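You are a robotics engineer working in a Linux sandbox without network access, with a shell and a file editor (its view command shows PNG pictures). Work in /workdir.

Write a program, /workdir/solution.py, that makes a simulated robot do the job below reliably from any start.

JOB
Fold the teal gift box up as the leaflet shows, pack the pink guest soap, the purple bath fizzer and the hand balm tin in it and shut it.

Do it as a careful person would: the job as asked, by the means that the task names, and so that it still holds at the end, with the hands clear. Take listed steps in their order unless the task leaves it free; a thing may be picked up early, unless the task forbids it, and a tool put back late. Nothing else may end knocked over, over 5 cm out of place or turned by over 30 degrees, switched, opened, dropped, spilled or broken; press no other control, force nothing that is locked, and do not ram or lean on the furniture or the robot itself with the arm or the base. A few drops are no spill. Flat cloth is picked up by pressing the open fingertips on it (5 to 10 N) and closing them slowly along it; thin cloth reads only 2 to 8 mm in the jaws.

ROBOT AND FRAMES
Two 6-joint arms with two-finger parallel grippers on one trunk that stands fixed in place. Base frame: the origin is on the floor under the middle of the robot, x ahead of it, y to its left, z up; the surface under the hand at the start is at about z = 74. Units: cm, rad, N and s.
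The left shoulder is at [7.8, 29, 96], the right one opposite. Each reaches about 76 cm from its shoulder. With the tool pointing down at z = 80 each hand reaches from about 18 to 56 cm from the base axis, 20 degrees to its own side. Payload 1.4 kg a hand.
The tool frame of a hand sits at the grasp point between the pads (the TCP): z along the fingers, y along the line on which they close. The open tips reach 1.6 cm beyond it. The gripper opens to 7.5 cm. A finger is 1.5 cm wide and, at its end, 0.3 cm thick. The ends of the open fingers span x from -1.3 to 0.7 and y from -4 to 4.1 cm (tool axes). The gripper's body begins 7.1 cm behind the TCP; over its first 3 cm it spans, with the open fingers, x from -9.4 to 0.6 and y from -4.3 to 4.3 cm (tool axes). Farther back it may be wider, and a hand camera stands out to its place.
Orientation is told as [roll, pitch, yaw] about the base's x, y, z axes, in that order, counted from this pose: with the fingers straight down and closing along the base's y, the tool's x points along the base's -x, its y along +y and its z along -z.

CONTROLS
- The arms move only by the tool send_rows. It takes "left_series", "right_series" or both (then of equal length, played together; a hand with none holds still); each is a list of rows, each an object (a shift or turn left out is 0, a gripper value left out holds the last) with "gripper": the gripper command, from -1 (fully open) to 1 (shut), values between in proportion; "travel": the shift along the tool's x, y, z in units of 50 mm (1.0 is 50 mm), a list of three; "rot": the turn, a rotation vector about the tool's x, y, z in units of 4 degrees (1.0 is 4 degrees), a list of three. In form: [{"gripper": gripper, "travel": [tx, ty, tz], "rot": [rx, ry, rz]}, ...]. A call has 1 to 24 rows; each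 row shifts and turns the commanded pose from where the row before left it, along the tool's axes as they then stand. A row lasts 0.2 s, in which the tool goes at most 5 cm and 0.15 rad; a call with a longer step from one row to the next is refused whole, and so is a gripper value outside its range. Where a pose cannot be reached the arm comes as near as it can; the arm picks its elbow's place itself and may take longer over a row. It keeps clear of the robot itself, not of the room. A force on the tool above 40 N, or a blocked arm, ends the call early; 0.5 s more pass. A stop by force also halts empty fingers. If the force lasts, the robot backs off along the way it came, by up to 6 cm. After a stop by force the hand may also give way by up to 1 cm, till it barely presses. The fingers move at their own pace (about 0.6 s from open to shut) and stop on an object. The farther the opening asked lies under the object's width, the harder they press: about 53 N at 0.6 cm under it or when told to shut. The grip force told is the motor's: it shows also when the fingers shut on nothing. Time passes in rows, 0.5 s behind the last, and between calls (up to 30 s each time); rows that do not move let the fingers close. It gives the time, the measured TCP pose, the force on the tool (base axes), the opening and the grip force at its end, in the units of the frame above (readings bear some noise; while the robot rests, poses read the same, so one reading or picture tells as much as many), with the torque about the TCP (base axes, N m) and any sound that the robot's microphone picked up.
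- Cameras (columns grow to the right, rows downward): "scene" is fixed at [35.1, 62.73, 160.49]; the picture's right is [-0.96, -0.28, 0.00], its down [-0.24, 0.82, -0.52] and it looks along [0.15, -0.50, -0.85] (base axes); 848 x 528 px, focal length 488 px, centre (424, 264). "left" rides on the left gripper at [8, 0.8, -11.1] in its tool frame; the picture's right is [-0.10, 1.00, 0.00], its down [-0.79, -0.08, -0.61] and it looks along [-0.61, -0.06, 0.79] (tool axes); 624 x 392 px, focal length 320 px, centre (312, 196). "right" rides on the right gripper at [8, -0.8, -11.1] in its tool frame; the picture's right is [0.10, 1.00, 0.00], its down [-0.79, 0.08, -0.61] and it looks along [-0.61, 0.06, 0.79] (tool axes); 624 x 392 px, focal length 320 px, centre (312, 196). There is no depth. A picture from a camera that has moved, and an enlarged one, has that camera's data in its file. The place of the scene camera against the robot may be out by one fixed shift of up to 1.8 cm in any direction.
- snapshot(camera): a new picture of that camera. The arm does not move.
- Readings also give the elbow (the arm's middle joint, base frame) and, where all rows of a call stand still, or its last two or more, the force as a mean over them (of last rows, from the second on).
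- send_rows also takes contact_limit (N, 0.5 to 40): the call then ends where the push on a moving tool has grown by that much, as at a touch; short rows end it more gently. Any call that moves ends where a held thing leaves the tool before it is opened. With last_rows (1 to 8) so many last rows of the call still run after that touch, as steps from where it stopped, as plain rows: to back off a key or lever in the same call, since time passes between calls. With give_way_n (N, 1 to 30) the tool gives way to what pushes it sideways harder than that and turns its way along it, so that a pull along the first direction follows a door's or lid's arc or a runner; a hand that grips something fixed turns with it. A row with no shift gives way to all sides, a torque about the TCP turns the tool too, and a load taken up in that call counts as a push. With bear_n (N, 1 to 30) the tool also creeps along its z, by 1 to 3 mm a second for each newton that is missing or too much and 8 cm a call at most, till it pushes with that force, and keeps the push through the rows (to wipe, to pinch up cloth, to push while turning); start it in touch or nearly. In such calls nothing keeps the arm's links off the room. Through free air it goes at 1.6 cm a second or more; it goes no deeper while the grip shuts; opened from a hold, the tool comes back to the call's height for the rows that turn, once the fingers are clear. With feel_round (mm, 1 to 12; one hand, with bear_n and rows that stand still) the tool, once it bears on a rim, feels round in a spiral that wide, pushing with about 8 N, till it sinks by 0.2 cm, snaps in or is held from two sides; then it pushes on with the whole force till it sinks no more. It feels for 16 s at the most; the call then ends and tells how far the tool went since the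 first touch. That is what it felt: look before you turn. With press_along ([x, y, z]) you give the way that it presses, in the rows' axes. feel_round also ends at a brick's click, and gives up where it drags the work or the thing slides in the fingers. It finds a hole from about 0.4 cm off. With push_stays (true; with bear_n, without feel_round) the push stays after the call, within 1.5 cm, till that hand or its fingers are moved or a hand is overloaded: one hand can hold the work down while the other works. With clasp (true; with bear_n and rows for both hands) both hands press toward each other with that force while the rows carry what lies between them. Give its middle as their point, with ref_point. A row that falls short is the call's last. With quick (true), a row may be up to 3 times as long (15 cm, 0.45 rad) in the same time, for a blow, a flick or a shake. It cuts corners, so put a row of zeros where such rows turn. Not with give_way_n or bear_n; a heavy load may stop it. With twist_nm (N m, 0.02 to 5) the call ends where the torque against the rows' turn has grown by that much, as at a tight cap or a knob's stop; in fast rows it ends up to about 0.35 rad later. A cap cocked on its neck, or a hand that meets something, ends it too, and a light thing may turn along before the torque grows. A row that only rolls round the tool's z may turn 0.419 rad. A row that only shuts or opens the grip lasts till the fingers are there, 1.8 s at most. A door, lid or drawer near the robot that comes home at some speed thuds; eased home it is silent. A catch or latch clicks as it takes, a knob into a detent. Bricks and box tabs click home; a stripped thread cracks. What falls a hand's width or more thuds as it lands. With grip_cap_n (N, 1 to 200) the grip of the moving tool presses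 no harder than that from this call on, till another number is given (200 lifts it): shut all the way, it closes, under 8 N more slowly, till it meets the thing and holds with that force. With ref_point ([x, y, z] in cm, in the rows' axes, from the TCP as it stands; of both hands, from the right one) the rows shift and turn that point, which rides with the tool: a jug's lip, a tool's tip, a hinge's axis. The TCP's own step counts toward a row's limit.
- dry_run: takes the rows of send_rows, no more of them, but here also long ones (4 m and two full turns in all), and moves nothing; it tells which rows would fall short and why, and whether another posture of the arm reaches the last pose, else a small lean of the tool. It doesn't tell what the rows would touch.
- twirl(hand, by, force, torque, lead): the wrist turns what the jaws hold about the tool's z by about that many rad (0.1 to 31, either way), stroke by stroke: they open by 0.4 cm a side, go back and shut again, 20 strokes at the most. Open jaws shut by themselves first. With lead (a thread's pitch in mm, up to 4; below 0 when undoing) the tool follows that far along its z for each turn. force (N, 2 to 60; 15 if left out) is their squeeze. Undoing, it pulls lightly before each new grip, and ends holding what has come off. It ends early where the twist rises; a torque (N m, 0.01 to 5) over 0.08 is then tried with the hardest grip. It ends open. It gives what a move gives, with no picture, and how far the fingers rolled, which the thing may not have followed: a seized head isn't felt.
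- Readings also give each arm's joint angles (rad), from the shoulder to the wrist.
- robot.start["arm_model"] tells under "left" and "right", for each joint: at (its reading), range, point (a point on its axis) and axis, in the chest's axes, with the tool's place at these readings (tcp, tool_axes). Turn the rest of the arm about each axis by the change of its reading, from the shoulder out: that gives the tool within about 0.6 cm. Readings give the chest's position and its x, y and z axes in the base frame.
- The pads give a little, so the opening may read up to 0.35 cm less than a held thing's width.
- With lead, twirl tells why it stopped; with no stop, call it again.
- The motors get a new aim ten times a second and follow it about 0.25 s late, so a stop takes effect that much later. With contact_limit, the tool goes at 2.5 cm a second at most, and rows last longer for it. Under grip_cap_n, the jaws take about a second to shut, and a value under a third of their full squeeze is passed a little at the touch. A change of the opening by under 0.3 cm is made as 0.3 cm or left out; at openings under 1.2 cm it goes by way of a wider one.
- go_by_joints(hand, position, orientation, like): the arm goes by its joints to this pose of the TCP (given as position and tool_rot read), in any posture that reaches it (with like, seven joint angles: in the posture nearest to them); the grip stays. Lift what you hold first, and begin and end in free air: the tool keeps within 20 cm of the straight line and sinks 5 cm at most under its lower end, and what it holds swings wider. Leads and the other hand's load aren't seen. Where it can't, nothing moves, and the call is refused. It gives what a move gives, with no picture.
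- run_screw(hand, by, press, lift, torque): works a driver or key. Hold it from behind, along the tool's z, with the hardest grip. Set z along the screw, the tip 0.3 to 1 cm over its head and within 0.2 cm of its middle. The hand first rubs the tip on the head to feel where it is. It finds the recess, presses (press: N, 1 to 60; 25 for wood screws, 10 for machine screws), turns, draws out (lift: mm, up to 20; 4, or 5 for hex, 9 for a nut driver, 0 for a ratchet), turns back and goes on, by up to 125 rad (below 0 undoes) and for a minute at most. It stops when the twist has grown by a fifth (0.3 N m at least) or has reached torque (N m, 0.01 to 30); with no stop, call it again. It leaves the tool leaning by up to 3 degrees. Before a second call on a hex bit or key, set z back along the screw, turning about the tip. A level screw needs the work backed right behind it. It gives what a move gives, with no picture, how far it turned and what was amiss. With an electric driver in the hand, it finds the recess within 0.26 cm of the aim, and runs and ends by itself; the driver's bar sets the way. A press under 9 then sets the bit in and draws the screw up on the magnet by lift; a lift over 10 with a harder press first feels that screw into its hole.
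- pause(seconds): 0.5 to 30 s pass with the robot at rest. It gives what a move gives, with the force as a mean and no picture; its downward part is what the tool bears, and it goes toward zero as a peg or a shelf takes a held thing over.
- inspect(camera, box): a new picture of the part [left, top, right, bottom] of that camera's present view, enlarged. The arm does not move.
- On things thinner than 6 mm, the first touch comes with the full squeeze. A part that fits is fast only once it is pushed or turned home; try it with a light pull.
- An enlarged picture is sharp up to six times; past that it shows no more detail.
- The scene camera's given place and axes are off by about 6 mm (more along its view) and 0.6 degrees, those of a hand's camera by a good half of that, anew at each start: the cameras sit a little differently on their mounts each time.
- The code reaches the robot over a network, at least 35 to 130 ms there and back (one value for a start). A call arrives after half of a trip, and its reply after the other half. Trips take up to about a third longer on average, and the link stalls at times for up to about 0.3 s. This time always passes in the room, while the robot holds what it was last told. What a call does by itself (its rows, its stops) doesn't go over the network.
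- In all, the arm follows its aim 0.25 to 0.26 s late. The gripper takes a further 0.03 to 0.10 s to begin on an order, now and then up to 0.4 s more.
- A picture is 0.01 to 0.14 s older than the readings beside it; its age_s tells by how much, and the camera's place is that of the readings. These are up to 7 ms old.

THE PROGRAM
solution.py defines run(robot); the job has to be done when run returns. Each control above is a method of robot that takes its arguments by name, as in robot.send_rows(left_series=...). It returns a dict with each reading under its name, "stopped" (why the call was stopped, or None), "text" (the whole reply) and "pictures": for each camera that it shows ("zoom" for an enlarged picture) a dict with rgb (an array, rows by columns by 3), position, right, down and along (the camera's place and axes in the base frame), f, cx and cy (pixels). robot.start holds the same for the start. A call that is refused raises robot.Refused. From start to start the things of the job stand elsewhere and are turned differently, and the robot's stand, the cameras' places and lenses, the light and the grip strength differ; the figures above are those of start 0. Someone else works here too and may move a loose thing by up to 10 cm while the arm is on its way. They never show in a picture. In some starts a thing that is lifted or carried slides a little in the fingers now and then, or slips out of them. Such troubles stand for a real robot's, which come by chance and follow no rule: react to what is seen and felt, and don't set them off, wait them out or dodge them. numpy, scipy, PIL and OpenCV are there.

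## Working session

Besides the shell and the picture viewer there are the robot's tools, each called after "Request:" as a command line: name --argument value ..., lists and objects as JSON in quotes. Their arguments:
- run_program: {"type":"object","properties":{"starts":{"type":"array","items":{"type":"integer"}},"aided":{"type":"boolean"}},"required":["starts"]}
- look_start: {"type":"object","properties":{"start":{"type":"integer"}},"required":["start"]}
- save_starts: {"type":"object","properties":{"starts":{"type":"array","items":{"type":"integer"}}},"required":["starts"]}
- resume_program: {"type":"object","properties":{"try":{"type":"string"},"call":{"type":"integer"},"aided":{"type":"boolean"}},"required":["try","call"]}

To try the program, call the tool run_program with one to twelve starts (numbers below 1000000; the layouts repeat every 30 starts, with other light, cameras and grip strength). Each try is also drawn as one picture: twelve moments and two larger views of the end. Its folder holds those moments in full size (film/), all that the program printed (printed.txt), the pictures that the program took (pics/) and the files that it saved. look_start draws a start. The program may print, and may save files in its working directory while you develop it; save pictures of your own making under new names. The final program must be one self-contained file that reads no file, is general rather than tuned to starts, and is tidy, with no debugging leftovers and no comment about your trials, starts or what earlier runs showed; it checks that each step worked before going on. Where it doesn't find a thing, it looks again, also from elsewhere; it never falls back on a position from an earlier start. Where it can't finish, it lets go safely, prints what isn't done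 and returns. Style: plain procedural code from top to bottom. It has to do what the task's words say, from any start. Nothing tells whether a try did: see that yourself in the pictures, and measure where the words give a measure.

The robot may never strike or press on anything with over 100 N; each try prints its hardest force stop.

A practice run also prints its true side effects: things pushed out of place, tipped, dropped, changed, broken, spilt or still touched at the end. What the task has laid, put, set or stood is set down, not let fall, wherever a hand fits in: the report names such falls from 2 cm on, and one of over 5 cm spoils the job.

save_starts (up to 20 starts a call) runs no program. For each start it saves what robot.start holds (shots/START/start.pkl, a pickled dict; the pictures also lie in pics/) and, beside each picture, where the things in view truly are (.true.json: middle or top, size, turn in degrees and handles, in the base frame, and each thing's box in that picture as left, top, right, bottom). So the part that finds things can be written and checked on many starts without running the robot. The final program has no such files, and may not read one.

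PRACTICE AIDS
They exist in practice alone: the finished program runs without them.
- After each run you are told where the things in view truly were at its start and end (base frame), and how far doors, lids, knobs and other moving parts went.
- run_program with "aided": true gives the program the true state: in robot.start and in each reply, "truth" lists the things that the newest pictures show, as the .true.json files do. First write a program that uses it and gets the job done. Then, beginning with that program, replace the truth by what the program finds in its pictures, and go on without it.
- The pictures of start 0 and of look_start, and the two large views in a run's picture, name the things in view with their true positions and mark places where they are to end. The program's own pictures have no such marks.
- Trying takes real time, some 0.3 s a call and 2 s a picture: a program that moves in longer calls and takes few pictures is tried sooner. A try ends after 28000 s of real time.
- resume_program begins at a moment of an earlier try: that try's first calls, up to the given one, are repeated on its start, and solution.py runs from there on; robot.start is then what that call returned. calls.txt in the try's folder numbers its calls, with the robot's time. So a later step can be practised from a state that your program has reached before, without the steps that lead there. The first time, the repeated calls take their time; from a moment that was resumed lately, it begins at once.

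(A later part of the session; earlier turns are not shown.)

View /workdir/a.png

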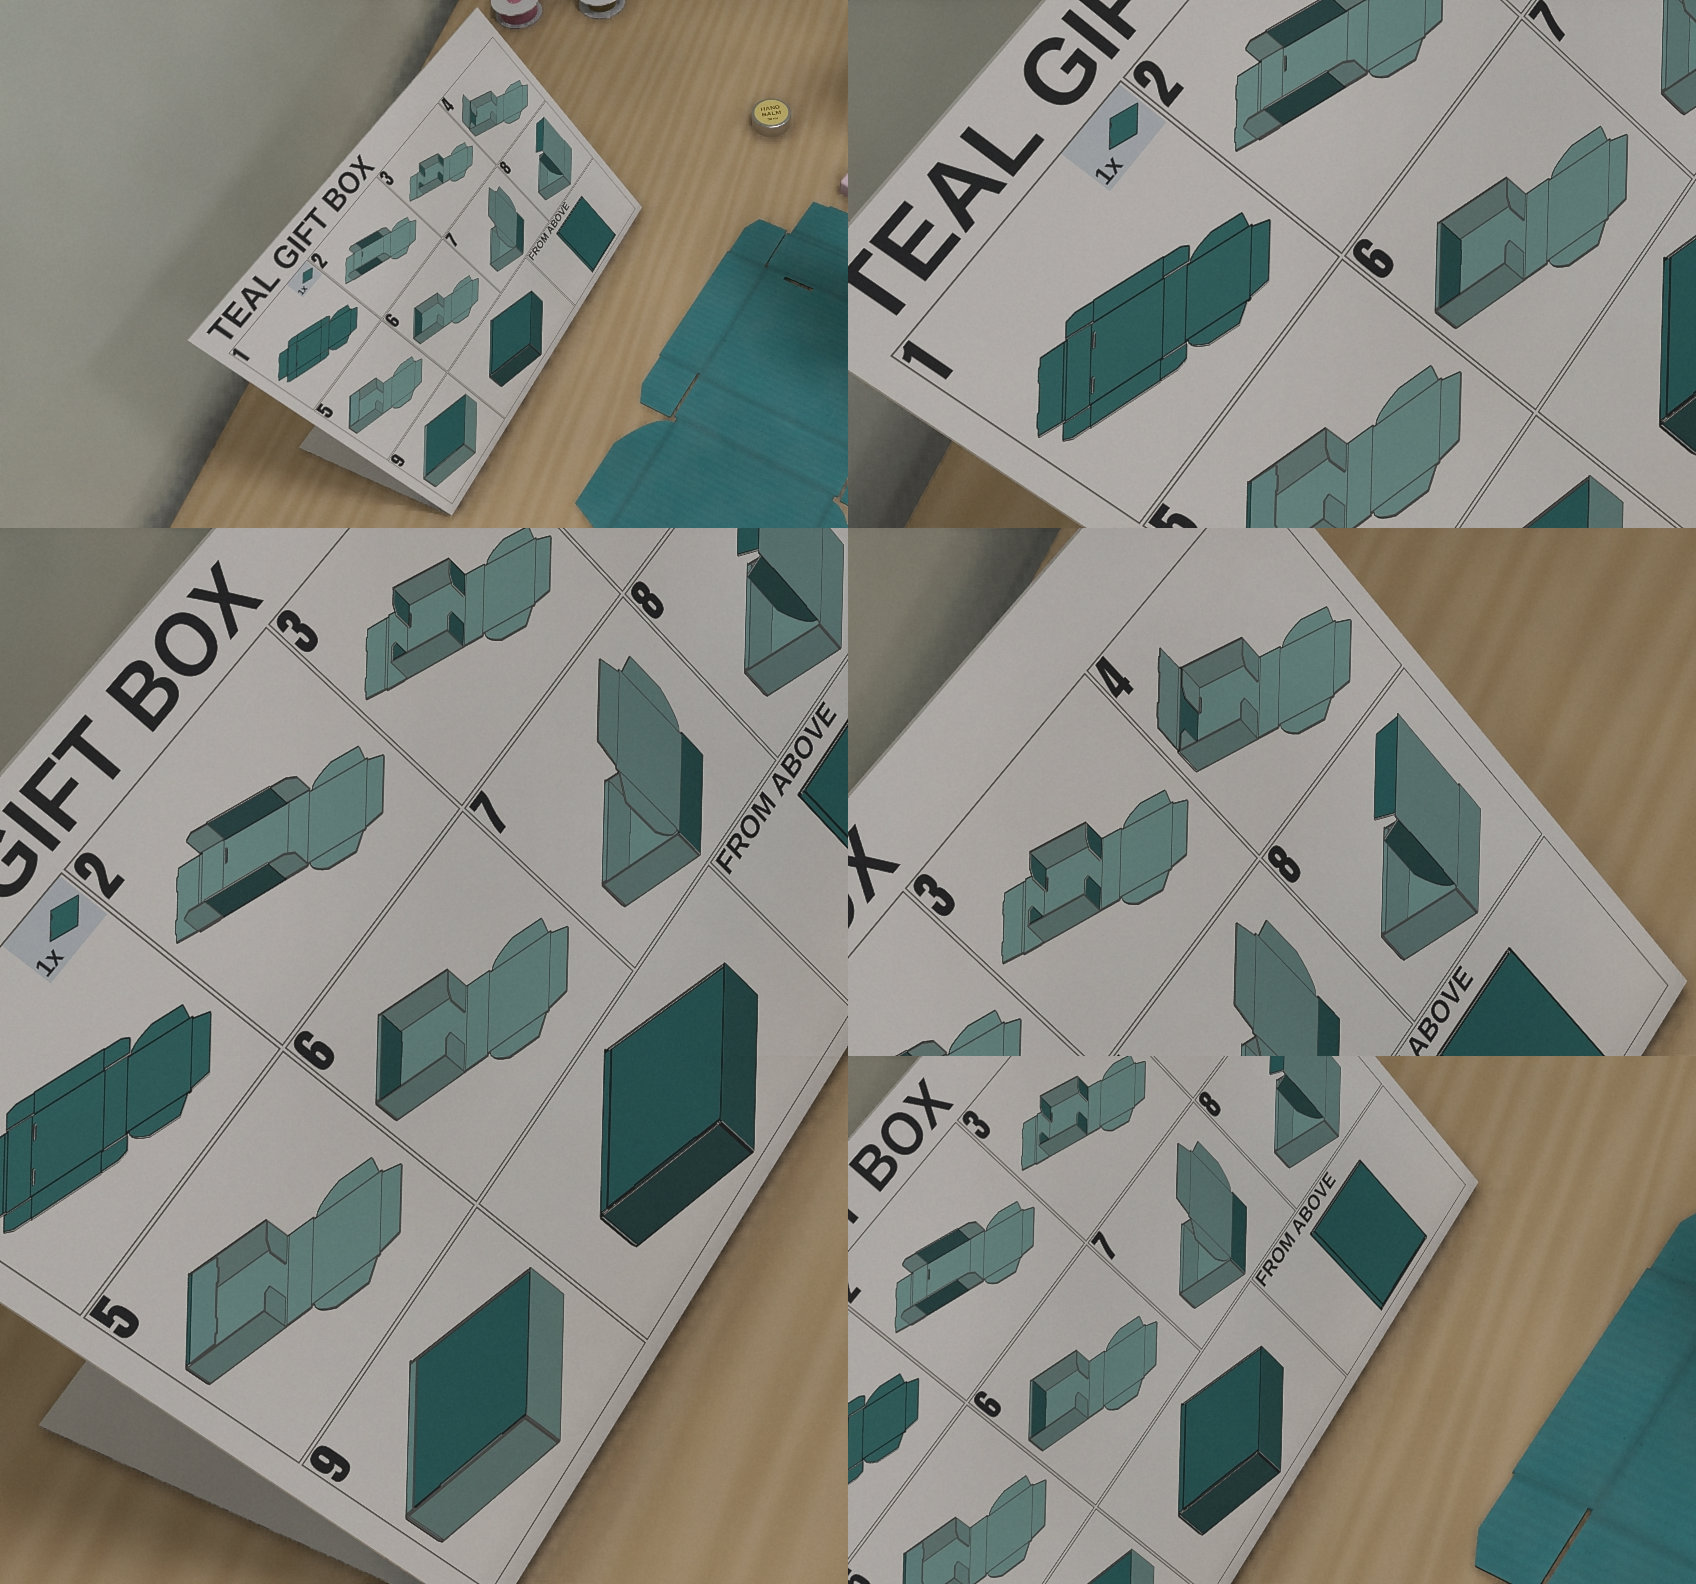

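View /workdir/runs/002_start0/z6.png

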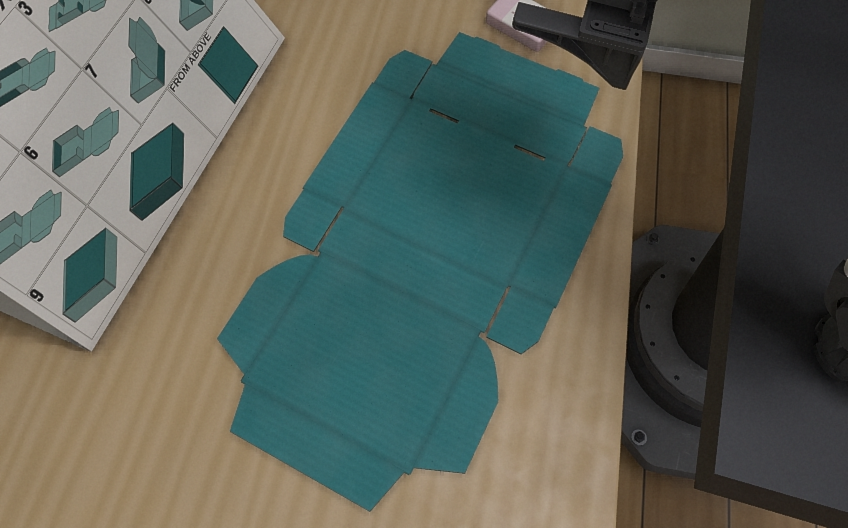

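View /workdir/runs/002_start0/z7.png

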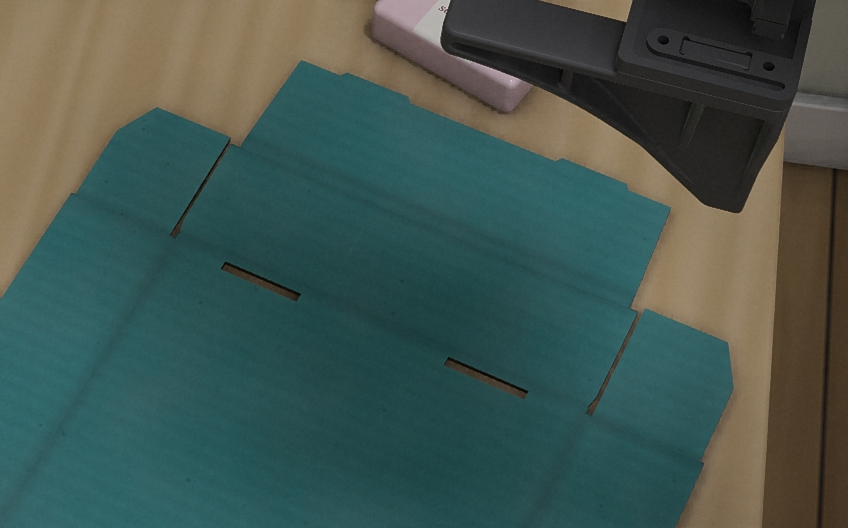

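```bash
cd /workdir; pip list 2>/dev/null | head -40; python3 - <<'E'
import json,pickle,numpy as np,cv2
for s in [0,2,5,11,13,17]:
    T={}
    for c in ['scene','left','right']:
        for t in json.load(open(f'shots/{s}/pics/000_{c}.true.json'))['things']:
            T[t['name']]=t
    b=T['teal gift box']; a=np.radians(b['yaw'])
    ax=T['teal gift box front wall']['axis']
    R=np.array([[np.cos(a),-np.sin(a),0],[np.sin(a),np.cos(a),0],[0,0,1]])
    if s in(5,11):
      for n,t in T.items():
        if 'pivot' in t:
            print(s,n[14:],'c',np.round(R.T@(np.array(t['centre'])-b['centre']),2),'p',np.round(R.T@(np.array(t['pivot'])-b['centre']),2),'ax',np.round(R.T@t['axis'],1), [np.round(R.T@(np.array(h)-b['centre']),2) for h in t.get('handles',[])])
# top view of starts
from PIL import Image
W=Image.new('RGB',(5*340,4*400))
for s in range(20):
    p=pickle.load(open(f'shots/{s}/start.pkl','rb'))['pictures']['scene']
    X,Y=np.meshgrid(np.linspace(100,0,400),np.linspace(70,-50,340*120//85),indexing='ij')
    P=np.stack([X,Y,np.full_like(X,74)],-1)-p['position']
    z=P@p['along']; u=p['cx']+p['f']*(P@p['right'])/z; v=p['cy']+p['f']*(P@p['down'])/z
    im=cv2.remap(p['rgb'],u.astype('f4'),v.astype('f4'),cv2.INTER_LINEAR)
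    for x in range(0,100,20): cv2.line(im,(0,(100-x)*4),(480,(100-x)*4),(255,0,0),1)
    for y in range(-40,70,20): cv2.line(im,((70-y)*4,0),((70-y)*4,400),(255,0,0) if y else (0,0,255),1)
    cv2.putText(im,str(s),(5,25),0,1,(255,255,0),2)
    W.paste(Image.fromarray(im).resize((340,283)),((s%5)*340,(s//5)*290))
    print(s,np.round(p['position'],0),round(p['f']),end=' | ')
W.crop((0,0,1700,1160)).save('a.png')
E
```

```text
5 left side c [-12.26   0.02   0.  ] p [-9.58 -0.05  0.  ] ax [-0.  1.  0.] []
5 left back ear c [-12.19  10.76   0.  ] p [-12.27   7.85   0.  ] ax [1. 0. 0.] [array([-11.14,  13.01,   0.  ])]
5 back wall c [ 0.03 10.83  0.  ] p [0.09 8.1  0.  ] ax [1. 0. 0.] []
5 left front ear c [-12.28 -10.8    0.  ] p [-12.34  -7.85   0.  ] ax [-1. -0.  0.] [array([-11.23, -13.07,   0.  ])]
5 front wall c [  0.11 -10.87   0.  ] p [ 0.05 -8.14  0.  ] ax [-1. -0.  0.] []
5 inner wall c [-1.000e-02 -1.678e+01  0.000e+00] p [ 1.000e-02 -1.423e+01  0.000e+00] ax [-1. -0.  0.] [array([  0.07, -18.61,   0.  ])]
5 wall top c [  0.07 -13.87   0.  ] p [-1.000e-02 -1.347e+01  0.000e+00] ax [-1. -0.  0.] []
5 right side c [12.39 -0.07  0.  ] p [9.71 0.   0.  ] ax [ 0. -1.  0.] []
5 left lid wing c [-11.13  21.51   0.  ] p [-9.09 21.14  0.  ] ax [-0.  1.  0.] [array([-12.8 ,  22.72,   0.  ])]
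5 right front ear c [ 12.32 -10.81   0.  ] p [12.4 -7.9  0. ] ax [-1. -0.  0.] [array([ 11.95, -13.08,   0.  ])]
5 lid c [ 0.08 21.11  0.  ] p [ 0.14 13.42  0.  ] ax [1. 0. 0.] []
11 left side c [-12.3   -0.07   0.  ] p [-9.65 -0.02  0.  ] ax [-0.  1.  0.] []
11 left back ear c [-12.33  10.7    0.  ] p [-12.34   7.76   0.  ] ax [1. 0. 0.] [array([-11.32,  12.96,   0.  ])]
11 left front ear c [-12.15 -10.75   0.  ] p [-12.26  -7.89   0.  ] ax [-1. -0.  0.] [array([-11.14, -13.06,   0.  ])]
11 left lid wing c [-11.36  21.4    0.  ] p [-9.27 21.13  0.  ] ax [-0.  1.  0.] [array([-12.96,  22.69,   0.  ])]
11 back wall c [-1.000e-02  1.087e+01  0.000e+00] p [0.03 8.22 0.  ] ax [1. 0. 0.] []
11 front wall c [  0.13 -10.79   0.  ] p [ 0.09 -8.14  0.  ] ax [-1. -0.  0.] []
11 wall top c [  0.12 -13.73   0.  ] p [  0.07 -13.42   0.  ] ax [-1. -0.  0.] []
11 inner wall c [  0.11 -16.67   0.  ] p [  0.15 -14.14   0.  ] ax [-1. -0.  0.] [array([  0.19, -18.51,   0.  ])]
11 lid c [-0.13 21.14  0.  ] p [-0.05 13.51  0.  ] ax [1. 0. 0.] []
11 right side c [12.32  0.16  0.  ] p [9.67 0.12 0.  ] ax [ 0. -1.  0.] []
11 right back ear c [12.27 10.83  0.  ] p [12.37  7.97  0.  ] ax [1. 0. 0.] [array([11.86, 13.14,  0.  ])]
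0 [ 35.  63. 160.] 488 | 1 [ -6.  76. 191.] 680 | 2 [  9.  66. 147.] 650 | 3 [ 28.  88. 138.] 507 | 4 [  5.  68. 148.] 614 | 5 [  2.  80. 134.] 699 | 6 [ 15. 128. 199.] 725 | 7 [ 13. -45. 165.] 501 | 8 [ 30.  91. 185.] 725 | 9 [  9.  61. 163.] 507 | 10 [ 13. 110. 166.] 725 | 11 [ 12.  78. 137.] 562 | 12 [ 20.  53. 159.] 545 | 13 [ 21. -44. 173.] 725 | 14 [ 50.  84. 153.] 475 | 15 [ 38.  76. 155.] 553 | 16 [  8. 109. 170.] 725 | 17 [  0.  68. 137.] 659 | 18 [ 21. -56. 167.] 697 | 19 [ -1.  60. 141.] 499 | 
```

View /workdir/a.png

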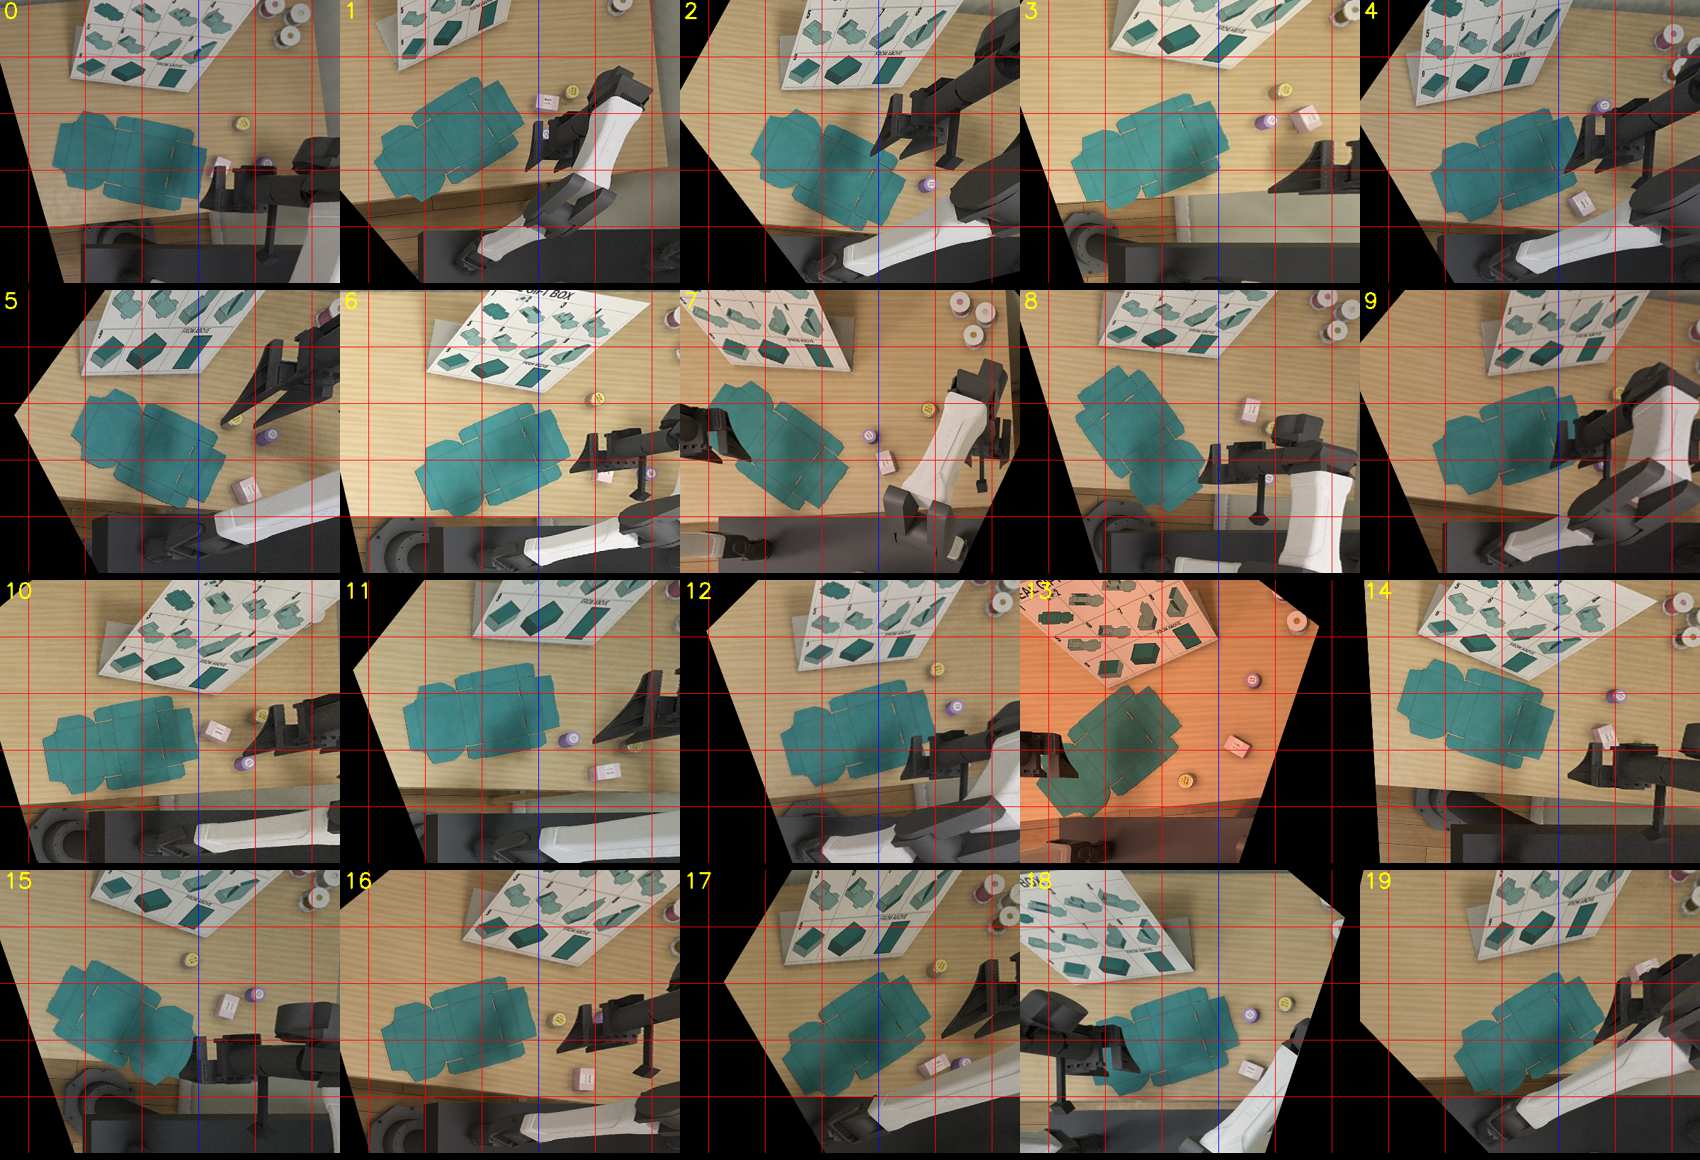

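```bash
cd /workdir; cat > solution.py <<'E'
import numpy as np, time, os
from PIL import Image
def show(r,h='left'):
    print(r['time_s'],r[h+'_position'],r[h+'_tool_rot'],r[h+'_force'],r[h+'_grip_width'],r['stopped'],list(r.get('pictures',{}).keys()),'truth' in r and len(r['truth']))
def run(robot):
    print(os.getcwd(), [m for m in dir(robot) if not m.startswith('_')])
    t=time.time()
    r=robot.send_rows(left_series=[{}]); show(r); print(r['text']); print(list(r.keys())); print(time.time()-t)
    for i in range(3):
        r=robot.send_rows(left_series=[{}]); show(r)
    for i in range(4):
        r=robot.send_rows(left_series=[{'travel':[0,0,0.4]}]); show(r)
    for i in range(3):
        r=robot.send_rows(left_series=[{}]); show(r)
    for i in range(4):
        r=robot.send_rows(left_series=[{'travel':[0,0,-0.4]}]); show(r)
    for i in range(6):
        r=robot.send_rows(left_series=[{'travel':[-0.04,0,0]}]); show(r)
    for i in range(6):
        r=robot.send_rows(left_series=[{'travel':[0.04,0,0]}]); show(r)
    print(time.time()-t)
    r=robot.dry_run(left_series=[{'travel':[-3,0,0]},{'travel':[-3,0,0]},{'travel':[-3,0,0]}]); print(r)
    r=robot.dry_run(left_series=[{'travel':[-1,0,0]}]); print(r)
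    t=time.time()
    r=robot.send_rows(left_series=[{'travel':[-0.1,0,0.1]}]*24); show(r); print(time.time()-t)
    t=time.time()
    r=robot.snapshot(camera='scene'); print(r.keys(), r['text'], time.time()-t)
    print(r.get('truth'))
    t=time.time()
    r=robot.snapshot(camera='left'); print(r.keys(), r['text'], time.time()-t)
    r=robot.pause(seconds=1); show(r); print(r['text'])
    r=robot.send_rows(left_series=[{'travel':[0,0,0.3]}]*15,contact_limit=5); show(r); print(r['text'])
    r=robot.send_rows(left_series=[{}]); show(r)
    r=robot.send_rows(left_series=[{}]); show(r)
    r=robot.send_rows(left_series=[{'travel':[0,0,0.1]}]); show(r)
    r=robot.send_rows(left_series=[{'travel':[0,0,0.1]}]); show(r)
    r=robot.send_rows(left_series=[{'travel':[0,0,0.1]}]); show(r)
    r=robot.send_rows(left_series=[{'travel':[0,0,0.1]}]); show(r)
    r=robot.inspect(camera='scene',box=[380,180,580,380])
    r=robot.snapshot(camera='left')
    r=robot.snapshot(camera='right')
    r=robot.send_rows(left_series=[{'travel':[0,0,-0.4],'gripper':1}]*4); show(r)
    r=robot.snapshot(camera='left')
    r=robot.inspect(camera='scene',box=[380,180,580,380])
E
```

```text
(no output)
```

Request:
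run_program --starts '[0]' --aided true

```text
start 0: the program ran to its end; ended at 36 s after 46 calls; force stops 0; side effects: none; picture: runs/003_start0/film.png
truly, at the start (base frame, cm): teal gift box middle [43.5, 18.0, 74.1], turned -11.0 degrees; pink guest soap middle [41.5, -5.8, 75.2], turned 159.0 degrees; teal gift box inside top [43.5, 18.2, 74.3], turned -11.0 degrees; purple bath fizzer middle [43.3, -21.9, 75.1], turned -155.0 degrees; hand balm tin middle [57.3, -14.0, 75.0], turned -154.0 degrees; teal gift box left front ear middle [29.3, 9.9, 74.1], turned to -0.0 degrees (shut 90.0, open 0.0); teal gift box left side middle [31.4, 20.4, 74.1], turned to 0.0 degrees (shut 90.0, open 0.0); teal gift box front wall middle [41.4, 7.4, 74.1], turned to -0.0 degrees (shut 90.0, open 0.0); teal gift box wall top middle [40.8, 4.5, 74.1], turned to -0.0 degrees (shut 90.0, open 0.0); teal gift box inner wall middle [40.2, 1.6, 74.1], turned to -0.0 degrees (shut 90.0, open 0.0); teal gift box left back ear middle [33.6, 31.0, 74.1], turned to 0.0 degrees (shut 90.0, open 0.0); teal gift box back wall middle [45.6, 28.6, 74.1], turned to -0.0 degrees (shut 90.0, open 0.0); teal gift box right front ear middle [53.5, 5.0, 74.1], turned to -0.0 degrees (shut 90.0, open 0.0); teal gift box right side middle [55.6, 15.6, 74.1], turned to 0.0 degrees (shut 90.0, open 0.0); teal gift box left lid wing middle [36.7, 41.3, 74.1], turned to 0.0 degrees (shut 90.0, open 0.0); teal gift box lid middle [47.7, 38.7, 74.1], turned to 0.0 degrees (shut 90.0, open 0.0)
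truly, at the end (base frame, cm): teal gift box middle [43.5, 18.0, 74.1], turned -11.0 degrees; pink guest soap middle [41.5, -5.8, 75.2], turned 159.0 degrees; teal gift box inside top [43.5, 18.2, 74.3], turned -11.0 degrees; purple bath fizzer middle [43.3, -21.9, 75.1], turned -155.0 degrees; hand balm tin middle [57.3, -14.0, 75.0], turned -154.0 degrees; teal gift box front wall middle [41.4, 7.4, 74.1], turned to -0.0 degrees (shut 90.0, open 0.0); teal gift box wall top middle [40.8, 4.5, 74.1], turned to -0.0 degrees (shut 90.0, open 0.0); teal gift box left side middle [31.4, 20.4, 74.1], turned to 0.0 degrees (shut 90.0, open 0.0); teal gift box inner wall middle [40.2, 1.6, 74.1], turned to -0.0 degrees (shut 90.0, open 0.0); teal gift box right side middle [55.6, 15.6, 74.1], turned to 0.0 degrees (shut 90.0, open 0.0); teal gift box left front ear middle [29.3, 9.9, 74.1], turned to -0.0 degrees (shut 90.0, open 0.0); teal gift box back wall middle [45.6, 28.6, 74.1], turned to -0.0 degrees (shut 90.0, open 0.0); teal gift box right front ear middle [53.5, 5.0, 74.1], turned to -0.0 degrees (shut 90.0, open 0.0); teal gift box left back ear middle [33.6, 31.0, 74.1], turned to 0.0 degrees (shut 90.0, open 0.0); teal gift box right back ear middle [57.7, 26.1, 74.1], turned to 0.0 degrees (shut 90.0, open 0.0); teal gift box lid middle [47.7, 38.7, 74.1], turned to 0.0 degrees (shut 90.0, open 0.0)
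truly, parts that move: teal gift box left front ear turns from 90 (shut) to 0 (open) degrees: -0 at the start, -0 to -0 on the way, -0 at the end; teal gift box left side turns from 90 (shut) to 0 (open) degrees: 0 at the start, 0 to 0 on the way, 0 at the end; teal gift box front wall turns from 90 (shut) to 0 (open) degrees: -0 at the start, -0 to -0 on the way, -0 at the end; teal gift box wall top turns from 90 (shut) to 0 (open) degrees: -0 at the start, -0 to -0 on the way, -0 at the end; teal gift box inner wall turns from 90 (shut) to 0 (open) degrees: -0 at the start, -0 to -0 on the way, -0 at the end; teal gift box left back ear turns from 90 (shut) to 0 (open) degrees: 0 at the start, 0 to 0 on the way, 0 at the end; teal gift box back wall turns from 90 (shut) to 0 (open) degrees: -0 at the start, -0 to -0 on the way, -0 at the end; teal gift box right front ear turns from 90 (shut) to 0 (open) degrees: -0 at the start, -0 to -0 on the way, -0 at the end
me_s: 28.3
left_position: [42.07, 14.64, 88.98]
left_tool_rot: [0.007, -0.004, 0.002]
left_force: [-2.7, 1.5, -0.1]
left_mean force: [-2.37, 0.5, 0.11]
left_ft_torque: [0.05, 0.02, 0.01]
left_grip_width: 7.5
left_gripper_force: 0.2
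left_joint angles: [0.365, 0.667, 0.0, 1.293, 1.182, 1.578, 0.367]
left_elbow: [23.11, 23.51, 116.81]
right_position: [30.29, -14.29, 98.1]
right_tool_rot: [0.009, -0.004, -0.003]
right_force: [-0.3, 0.2, 0.0]
right_mean force: [0.06, -0.11, 0.05]
right_ft_torque: [-0.02, 0.01, -0.03]
right_grip_width: 7.5
right_gripper_force: 0.1
right_joint angles: [0.497, 0.202, 0.0, 1.597, 1.335, 1.566, 0.501]
right_elbow: [12.41, -26.49, 121.9]
chest position: [0.0, -0.02, 95.99]
chest axes: [[1.0, 0.0, 0.0], [0.0, 1.0, 0.0], [0.0, 0.0, 1.0]]
29.4 [42.2, 14.64, 88.54] [0.005, -0.004, 0.002] [-0.9, 0.4, -0.3] 7.5 stopped in row 1 (left hand): the force on the tool changed by as much as was asked; the commanded pose now lies on the row's line, as far along as the tool got [] 16
time_s: 29.4
left_position: [42.2, 14.64, 88.54]
left_tool_rot: [0.005, -0.004, 0.002]
left_force: [-0.9, 0.4, -0.3]
left_ft_torque: [-0.01, 0.0, 0.01]
left_grip_width: 7.5
left_gripper_force: 0.0
left_joint angles: [0.365, 0.674, 0.0, 1.297, 1.169, 1.578, 0.367]
left_elbow: [23.32, 23.4, 116.58]
right_position: [30.29, -14.29, 98.1]
right_tool_rot: [0.009, -0.004, -0.002]
right_force: [0.1, 0.2, 0.4]
right_ft_torque: [-0.05, -0.02, 0.01]
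right_grip_width: 7.5
right_gripper_force: 0.0
right_joint angles: [0.497, 0.202, 0.0, 1.597, 1.335, 1.566, 0.501]
right_elbow: [12.41, -26.49, 121.9]
left joints allow a turn about the tool's z of: [2.443, -1.745]
chest position: [0.0, -0.02, 95.99]
chest axes: [[1.0, 0.0, 0.0], [0.0, 1.0, 0.0], [0.0, 0.0, 1.0]]
stopped in row 1 (left hand): the force on the tool changed by as much as was asked; the commanded pose now lies on the row's line, as far along as the tool got
30.2 [42.21, 14.64, 88.53] [0.005, -0.004, 0.002] [-0.9, 0.3, -0.5] 7.5 None [] 16
31.0 [42.21, 14.64, 88.53] [0.005, -0.004, 0.002] [0.3, -0.3, 0.3] 7.5 None [] 16
31.7 [42.28, 14.59, 88.33] [0.005, -0.007, 0.001] [-1.1, -0.1, 0.7] 7.5 None [] 16
32.5 [42.29, 14.59, 87.97] [0.003, -0.011, 0.002] [-0.9, -0.3, 0.8] 7.5 None [] 16
33.4 [42.32, 14.61, 87.5] [0.003, -0.011, 0.002] [0.7, 0.1, 1.2] 7.5 None [] 16
34.2 [42.29, 14.61, 87.02] [0.003, -0.011, 0.002] [0.5, -1.9, 1.3] 7.5 None [] 16
35.8 [42.24, 14.58, 94.4] [0.006, -0.002, 0.002] [5.7, -1.9, 0.7] 0.0 None [] 16
```

```bash
cd /workdir; cut -c1-900 runs/003*/printed.txt; ls runs/003*/pics
```

```text
/workdir/runs/003_start0 ['Refused', 'start']
0.8 [30.22, 14.61, 100.81] [0.004, -0.006, 0.0] [-0.6, 0.1, -0.3] 7.5 None [] 16
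time_s: 0.8
left_position: [30.22, 14.61, 100.81]
left_tool_rot: [0.004, -0.006, 0.0]
left_force: [-0.6, 0.1, -0.3]
left_mean force: [0.11, 0.26, 0.45]
left_ft_torque: [0.02, 0.01, 0.0]
left_grip_width: 7.5
left_gripper_force: 0.0
left_joint angles: [0.496, 0.204, 0.0, 1.485, 1.447, 1.576, 0.496]
left_elbow: [12.49, 26.49, 121.79]
right_position: [30.29, -14.29, 98.1]
right_tool_rot: [0.009, -0.004, -0.002]
right_force: [0.2, -0.6, -0.2]
right_mean force: [-0.36, -0.1, -0.2]
right_ft_torque: [0.01, 0.03, 0.02]
right_grip_width: 7.5
right_gripper_force: 0.1
right_joint angles: [0.497, 0.202, 0.0, 1.597, 1.335, 1.566, 0.501]
right_elbow: [12.41, -26.49, 121.9]
left joints allow a turn about the tool's z of: [2.618, -1.571]
chest position: [0.0, -0.02, 95.99]
chest axes: [[1.0, 0.0, 0.0], [0.0, 1.0, 0.0], [0.0, 0.0, 1.0]]
['stopped', 'text', 'time_s', 'left_position', 'left_tool_rot', 'left_force', 'left_mean force', 'left_ft_torque', 'left_grip_width', 'left_gripper_force', 'left_joint angles', 'left_elbow', 'right_position', 'right_tool_rot', 'right_force', 'right_mean force', 'right_ft_torque', 'right_grip_width', 'right_gripper_force', 'right_joint angles', 'right_elbow', "left joints allow a turn about the tool's z of", 'chest position', 'chest axes', 'truth', 'pictures']
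1.0111792087554932
1.6 [30.22, 14.61, 100.81] [0.004, -0.006, 0.0] [-1.0, 0.6, 0.7] 7.5 None [] 16
2.3 [30.22, 14.61, 100.81] [0.004, -0.006, 0.0] [-0.5, -0.2, 0.1] 7.5 None [] 16
3.1 [30.22, 14.61, 100.81] [0.004, -0.006, 0.0] [-1.0, 0.1, 0.0] 7.5 None [] 16
3.9 [30.19, 14.63, 98.81] [0.005, 0.0, 0.002] [2.0, -0.7, 1.6] 7.5 None [] 16
4.7 [30.14, 14.61, 96.8] [0.005, 0.002, 0.0] [0.8, 0.4, 0.6] 7.5 None [] 16
5.4 [30.13, 14.62, 95.01] [0.004, -0.004, 0.0] [1.2, -0.4, 2.5] 7.5 None [] 16
6.2 [30.3, 14.5, 93.04] [0.0, -0.009, 0.0] [0.5, -0.7, 1.4] 7.5 None [] 16
7.0 [30.3, 14.52, 93.06] [0.0, -0.009, 0.0] [-0.4, -0.4, 0.4] 7.5 None [] 16
7.8 [30.3, 14.52, 93.06] [0.0, -0.009, 0.0] [-0.1, -0.6, 1.3] 7.5 None [] 16
8.5 [30.3, 14.52, 93.06] [0.0, -0.009, 0.0] [0.3, -0.3, 1.0] 7.5 None [] 16
9.3 [30.13, 14.63, 94.5] [0.007, 0.004, 0.0] [-0.5, 0.3, -3.2] 7.5 None [] 16
10.1 [30.26, 14.58, 96.54] [0.005, -0.002, 0.0] [-0.2, 0.5, -2.3] 7.5 None [] 16
10.9 [30.29, 14.58, 98.59] [0.005, -0.002, 0.0] [-0.5, 0.9, -1.9] 7.5 None [] 16
11.7 [30.18, 14.56, 100.72] [0.003, -0.004, -0.002] [-2.6, 1.9, -2.3] 7.5 None [] 16
12.4 [30.36, 14.52, 100.83] [0.0, -0.009, 0.0] [-3.8, 2.1, -2.4] 7.5 None [] 16
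13.2 [30.57, 14.52, 100.85] [0.0, -0.011, 0.002] [-2.1, 0.6, -1.5] 7.5 None [] 16
14.0 [30.73, 14.48, 100.86] [0.0, -0.011, 0.002] [-1.7, 0.6, -1.2] 7.5 None [] 16
14.8 [31.0, 14.47, 100.85] [0.0, -0.011, 0.002] [-6.6, 2.1, -3.0] 7.5 None [] 16
15.6 [31.2, 14.49, 100.86] [0.0, -0.011, 0.002] [-3.0, 1.4, -1.8] 7.5 None [] 16
16.3 [31.38, 14.52, 100.88] [0.0, -0.011, 0.002] [-2.4, 0.8, -1.4] 7.5 None [] 16
17.1 [31.36, 14.49, 100.86] [0.0, -0.011, 0.002] [0.5, -1.0, 0.4] 7.5 None [] 16
17.9 [31.18, 14.53, 100.73] [0.003, -0.005, 0.0] [1.9, -0.3, 0.7] 7.5 None [] 16
18.7 [30.93, 14.64, 100.72] [0.003, -0.004, 0.0] [2.1, -1.2, 0.8] 7.5 None [] 16
19.5 [30.73, 14.7, 100.71] [0.005, 0.0, 0.0] [2.0, -0.3, 1.0] 7.5 None [] 16
20.2 [30.49, 14.68, 100.72] [0.005, 0.0, -0.002] [2.4, -1.3, 1.2] 7.5 None [] 16
21.0 [30.23, 14.69, 100.77] [0.005, 0.0, -0.002] [1.3, -0.8, 1.6] 7.5 None [] 16
20.25627040863037
{'stopped': None, 'text': 'left hand would fall short: row 1, 2, 3 (row 1: joint 4 at its end (1 is at the shoulder); short by 8.1 cm and 0.0 rad; no clear posture reaches the last pose from here)', 'left hand would fall short': 'row 1, 2, 3 (row 1: joint 4 at its end (1 is at the shoulder); short by 8.1 cm and 0.0 rad; no clear posture reaches the last pose from here)', 'truth': [{'name': 'teal gift box', 'centre': [43.5, 18.0, 74.1], 'size': [19.3, 16.3, 0.3], 'yaw': -11.0, 'tilt': 0, 'foot_top_z': [74.0, 74.3]}, {'name': 'pink guest soap', 'centre': [41.5, -5.8, 75.2], 'size': [7.8, 5.0, 2.4], 'yaw': 159.0, 'tilt': 0, 'foot_top_z': [74.0, 76.4]}, {'name': 'teal gift box inside', 'top': [43.5, 18.2, 74.3], 'size': [16.6, 12.6], 'yaw': -11.0}, {'name': 'purple bath fizzer', 'centre': [43.3, -21.9, 75.1], 'size': [4.8, 4.8, 2.2], 'yaw': -155.0, 'tilt': 0, 'foot_top_z': [74.0, 76.2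]}, {'n
{'stopped': None, 'text': 'every row is in reach', 'every row is in reach': '', 'truth': [{'name': 'teal gift box', 'centre': [43.5, 18.0, 74.1], 'size': [19.3, 16.3, 0.3], 'yaw': -11.0, 'tilt': 0, 'foot_top_z': [74.0, 74.3]}, {'name': 'pink guest soap', 'centre': [41.5, -5.8, 75.2], 'size': [7.8, 5.0, 2.4], 'yaw': 159.0, 'tilt': 0, 'foot_top_z': [74.0, 76.4]}, {'name': 'teal gift box inside', 'top': [43.5, 18.2, 74.3], 'size': [16.6, 12.6], 'yaw': -11.0}, {'name': 'purple bath fizzer', 'centre': [43.3, -21.9, 75.1], 'size': [4.8, 4.8, 2.2], 'yaw': -155.0, 'tilt': 0, 'foot_top_z': [74.0, 76.2]}, {'name': 'hand balm tin', 'centre': [57.3, -14.0, 75.0], 'size': [5.2, 5.2, 2.0], 'yaw': -154.0, 'tilt': 0, 'foot_top_z': [74.0, 76.0]}, {'name': 'teal gift box left front ear', 'centre': [29.3, 9.9, 74.1], 'handles': [[29.9, 7.5, 74.1]], 'moves': 'turns', 'axis': [-0.98, 0.2, 0.0], 'pivot': [29.
26.5 [42.07, 14.63, 88.96] [0.007, -0.004, 0.002] [-4.8, 0.9, -0.3] 7.5 None [] 16
4.196224212646484
dict_keys(['stopped', 'text', 'taken', 'truth', 'pictures']) taken 1.2410612106323242
[{'name': 'teal gift box', 'centre': [43.5, 18.0, 74.1], 'size': [19.3, 16.3, 0.3], 'yaw': -11.0, 'tilt': 0, 'foot_top_z': [74.0, 74.3]}, {'name': 'pink guest soap', 'centre': [41.5, -5.8, 75.2], 'size': [7.8, 5.0, 2.4], 'yaw': 159.0, 'tilt': 0, 'foot_top_z': [74.0, 76.4]}, {'name': 'teal gift box inside', 'top': [43.5, 18.2, 74.3], 'size': [16.6, 12.6], 'yaw': -11.0}, {'name': 'purple bath fizzer', 'centre': [43.3, -21.9, 75.1], 'size': [4.8, 4.8, 2.2], 'yaw': -155.0, 'tilt': 0, 'foot_top_z': [74.0, 76.2]}, {'name': 'hand balm tin', 'centre': [57.3, -14.0, 75.0], 'size': [5.2, 5.2, 2.0], 'yaw': -154.0, 'tilt': 0, 'foot_top_z': [74.0, 76.0]}, {'name': 'teal gift box front wall', 'centre': [41.4,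 7.4, 74.1], 'moves': 'turns', 'axis': [-0.98, 0.2, 0.0], 'pivot': [41.9, 10.0, 74.1], 'now': -0.0, 'shut_open': [90.0, 0.0]}, {'name': 'teal gift box wall top', 'centre': [40.8, 4.5, 74.1], 'move
dict_keys(['stopped', 'text', 'taken', 'truth', 'pictures']) taken 0.5417418479919434
28.3 [42.07, 14.64, 88.98] [0.007, -0.004, 0.002] [-2.7, 1.5, -0.1] 7.5 None [] 16
time_s: 28.3
left_position: [42.07, 14.64, 88.98]
left_tool_rot: [0.007, -0.004, 0.002]
left_force: [-2.7, 1.5, -0.1]
left_mean force: [-2.37, 0.5, 0.11]
left_ft_torque: [0.05, 0.02, 0.01]
left_grip_width: 7.5
left_gripper_force: 0.2
left_joint angles: [0.365, 0.667, 0.0, 1.293, 1.182, 1.578, 0.367]
left_elbow: [23.11, 23.51, 116.81]
right_position: [30.29, -14.29, 98.1]
right_tool_rot: [0.009, -0.004, -0.003]
right_force: [-0.3, 0.2, 0.0]
right_mean force: [0.06, -0.11, 0.05]
right_ft_torque: [-0.02, 0.01, -0.03]
right_grip_width: 7.5
right_gripper_force: 0.1
right_joint angles: [0.497, 0.202, 0.0, 1.597, 1.335, 1.566, 0.501]
right_elbow: [12.41, -26.49, 121.9]
chest position: [0.0, -0.02, 95.99]
chest axes: [[1.0, 0.0, 0.0], [0.0, 1.0, 0.0], [0.0, 0.0, 1.0]]
29.4 [42.2, 14.64, 88.54] [0.005, -0.004, 0.002] [-0.9, 0.4, -0.3] 7.5 stopped in row 1 (left hand): the force on the tool changed by as much as was asked; the commanded pose now lies on the row's line, as far along as the tool got [] 16
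time_s: 29.4
left_position: [42.2, 14.64, 88.54]
left_tool_rot: [0.005, -0.004, 0.002]
left_force: [-0.9, 0.4, -0.3]
left_ft_torque: [-0.01, 0.0, 0.01]
left_grip_width: 7.5
left_gripper_force: 0.0
left_joint angles: [0.365, 0.674, 0.0, 1.297, 1.169, 1.578, 0.367]
left_elbow: [23.32, 23.4, 116.58]
right_position: [30.29, -14.29, 98.1]
right_tool_rot: [0.009, -0.004, -0.002]
right_force: [0.1, 0.2, 0.4]
right_ft_torque: [-0.05, -0.02, 0.01]
right_grip_width: 7.5
right_gripper_force: 0.0
right_joint angles: [0.497, 0.202, 0.0, 1.597, 1.335, 1.566, 0.501]
right_elbow: [12.41, -26.49, 121.9]
left joints allow a turn about the tool's z of: [2.443, -1.745]
chest position: [0.0, -0.02, 95.99]
chest axes: [[1.0, 0.0, 0.0], [0.0, 1.0, 0.0], [0.0, 0.0, 1.0]]
stopped in row 1 (left hand): the force on the tool changed by as much as was asked; the commanded pose now lies on the row's line, as far along as the tool got
30.2 [42.21, 14.64, 88.53] [0.005, -0.004, 0.002] [-0.9, 0.3, -0.5] 7.5 None [] 16
31.0 [42.21, 14.64, 88.53] [0.005, -0.004, 0.002] [0.3, -0.3, 0.3] 7.5 None [] 16
31.7 [42.28, 14.59, 88.33] [0.005, -0.007, 0.001] [-1.1, -0.1, 0.7] 7.5 None [] 16
32.5 [42.29, 14.59, 87.97] [0.003, -0.011, 0.002] [-0.9, -0.3, 0.8] 7.5 None [] 16
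33.4 [42.32, 14.61, 87.5] [0.003, -0.011, 0.002] [0.7, 0.1, 1.2] 7.5 None [] 16
34.2 [42.29, 14.61, 87.02] [0.003, -0.011, 0.002] [0.5, -1.9, 1.3] 7.5 None [] 16
35.8 [42.24, 14.58, 94.4] [0.006, -0.002, 0.002] [5.7, -1.9, 0.7] 0.0 None [] 16
000_left.json
000_left.png
000_right.json
000_right.png
000_scene.json
000_scene.png
035_scene.json
035_scene.png
036_left.json
036_left.png
046_zoom.json
046_zoom.png
047_left.json
047_left.png
048_right.json
048_right.png
050_left.json
050_left.png
051_zoom.json
051_zoom.png
```

```bash
cd /workdir; cat > mont.py <<'E'
import sys
from PIL import Image, ImageDraw
def mont(files,out='a.png',cols=2,w=848):
    ims=[Image.open(f).convert('RGB') for f in files]
    ims=[i.resize((w,int(i.height*w/i.width)),Image.LANCZOS) for i in ims]
    h=max(i.height for i in ims); rows=(len(ims)+cols-1)//cols
    W=Image.new('RGB',(w*cols,h*rows))
    for k,i in enumerate(ims):
        ImageDraw.Draw(i).text((4,4),files[k].split('/')[-1],fill=(255,0,0))
        W.paste(i,((k%cols)*w,(k//cols)*h))
    W.save(out)
if __name__=='__main__':
    mont(sys.argv[3:],cols=int(sys.argv[1]),w=int(sys.argv[2]))
E
R=runs/003_start0/pics; python3 mont.py 2 800 $R/046_zoom.png $R/047_left.png $R/051_zoom.png $R/050_left.png
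```

```text
(no output)
```

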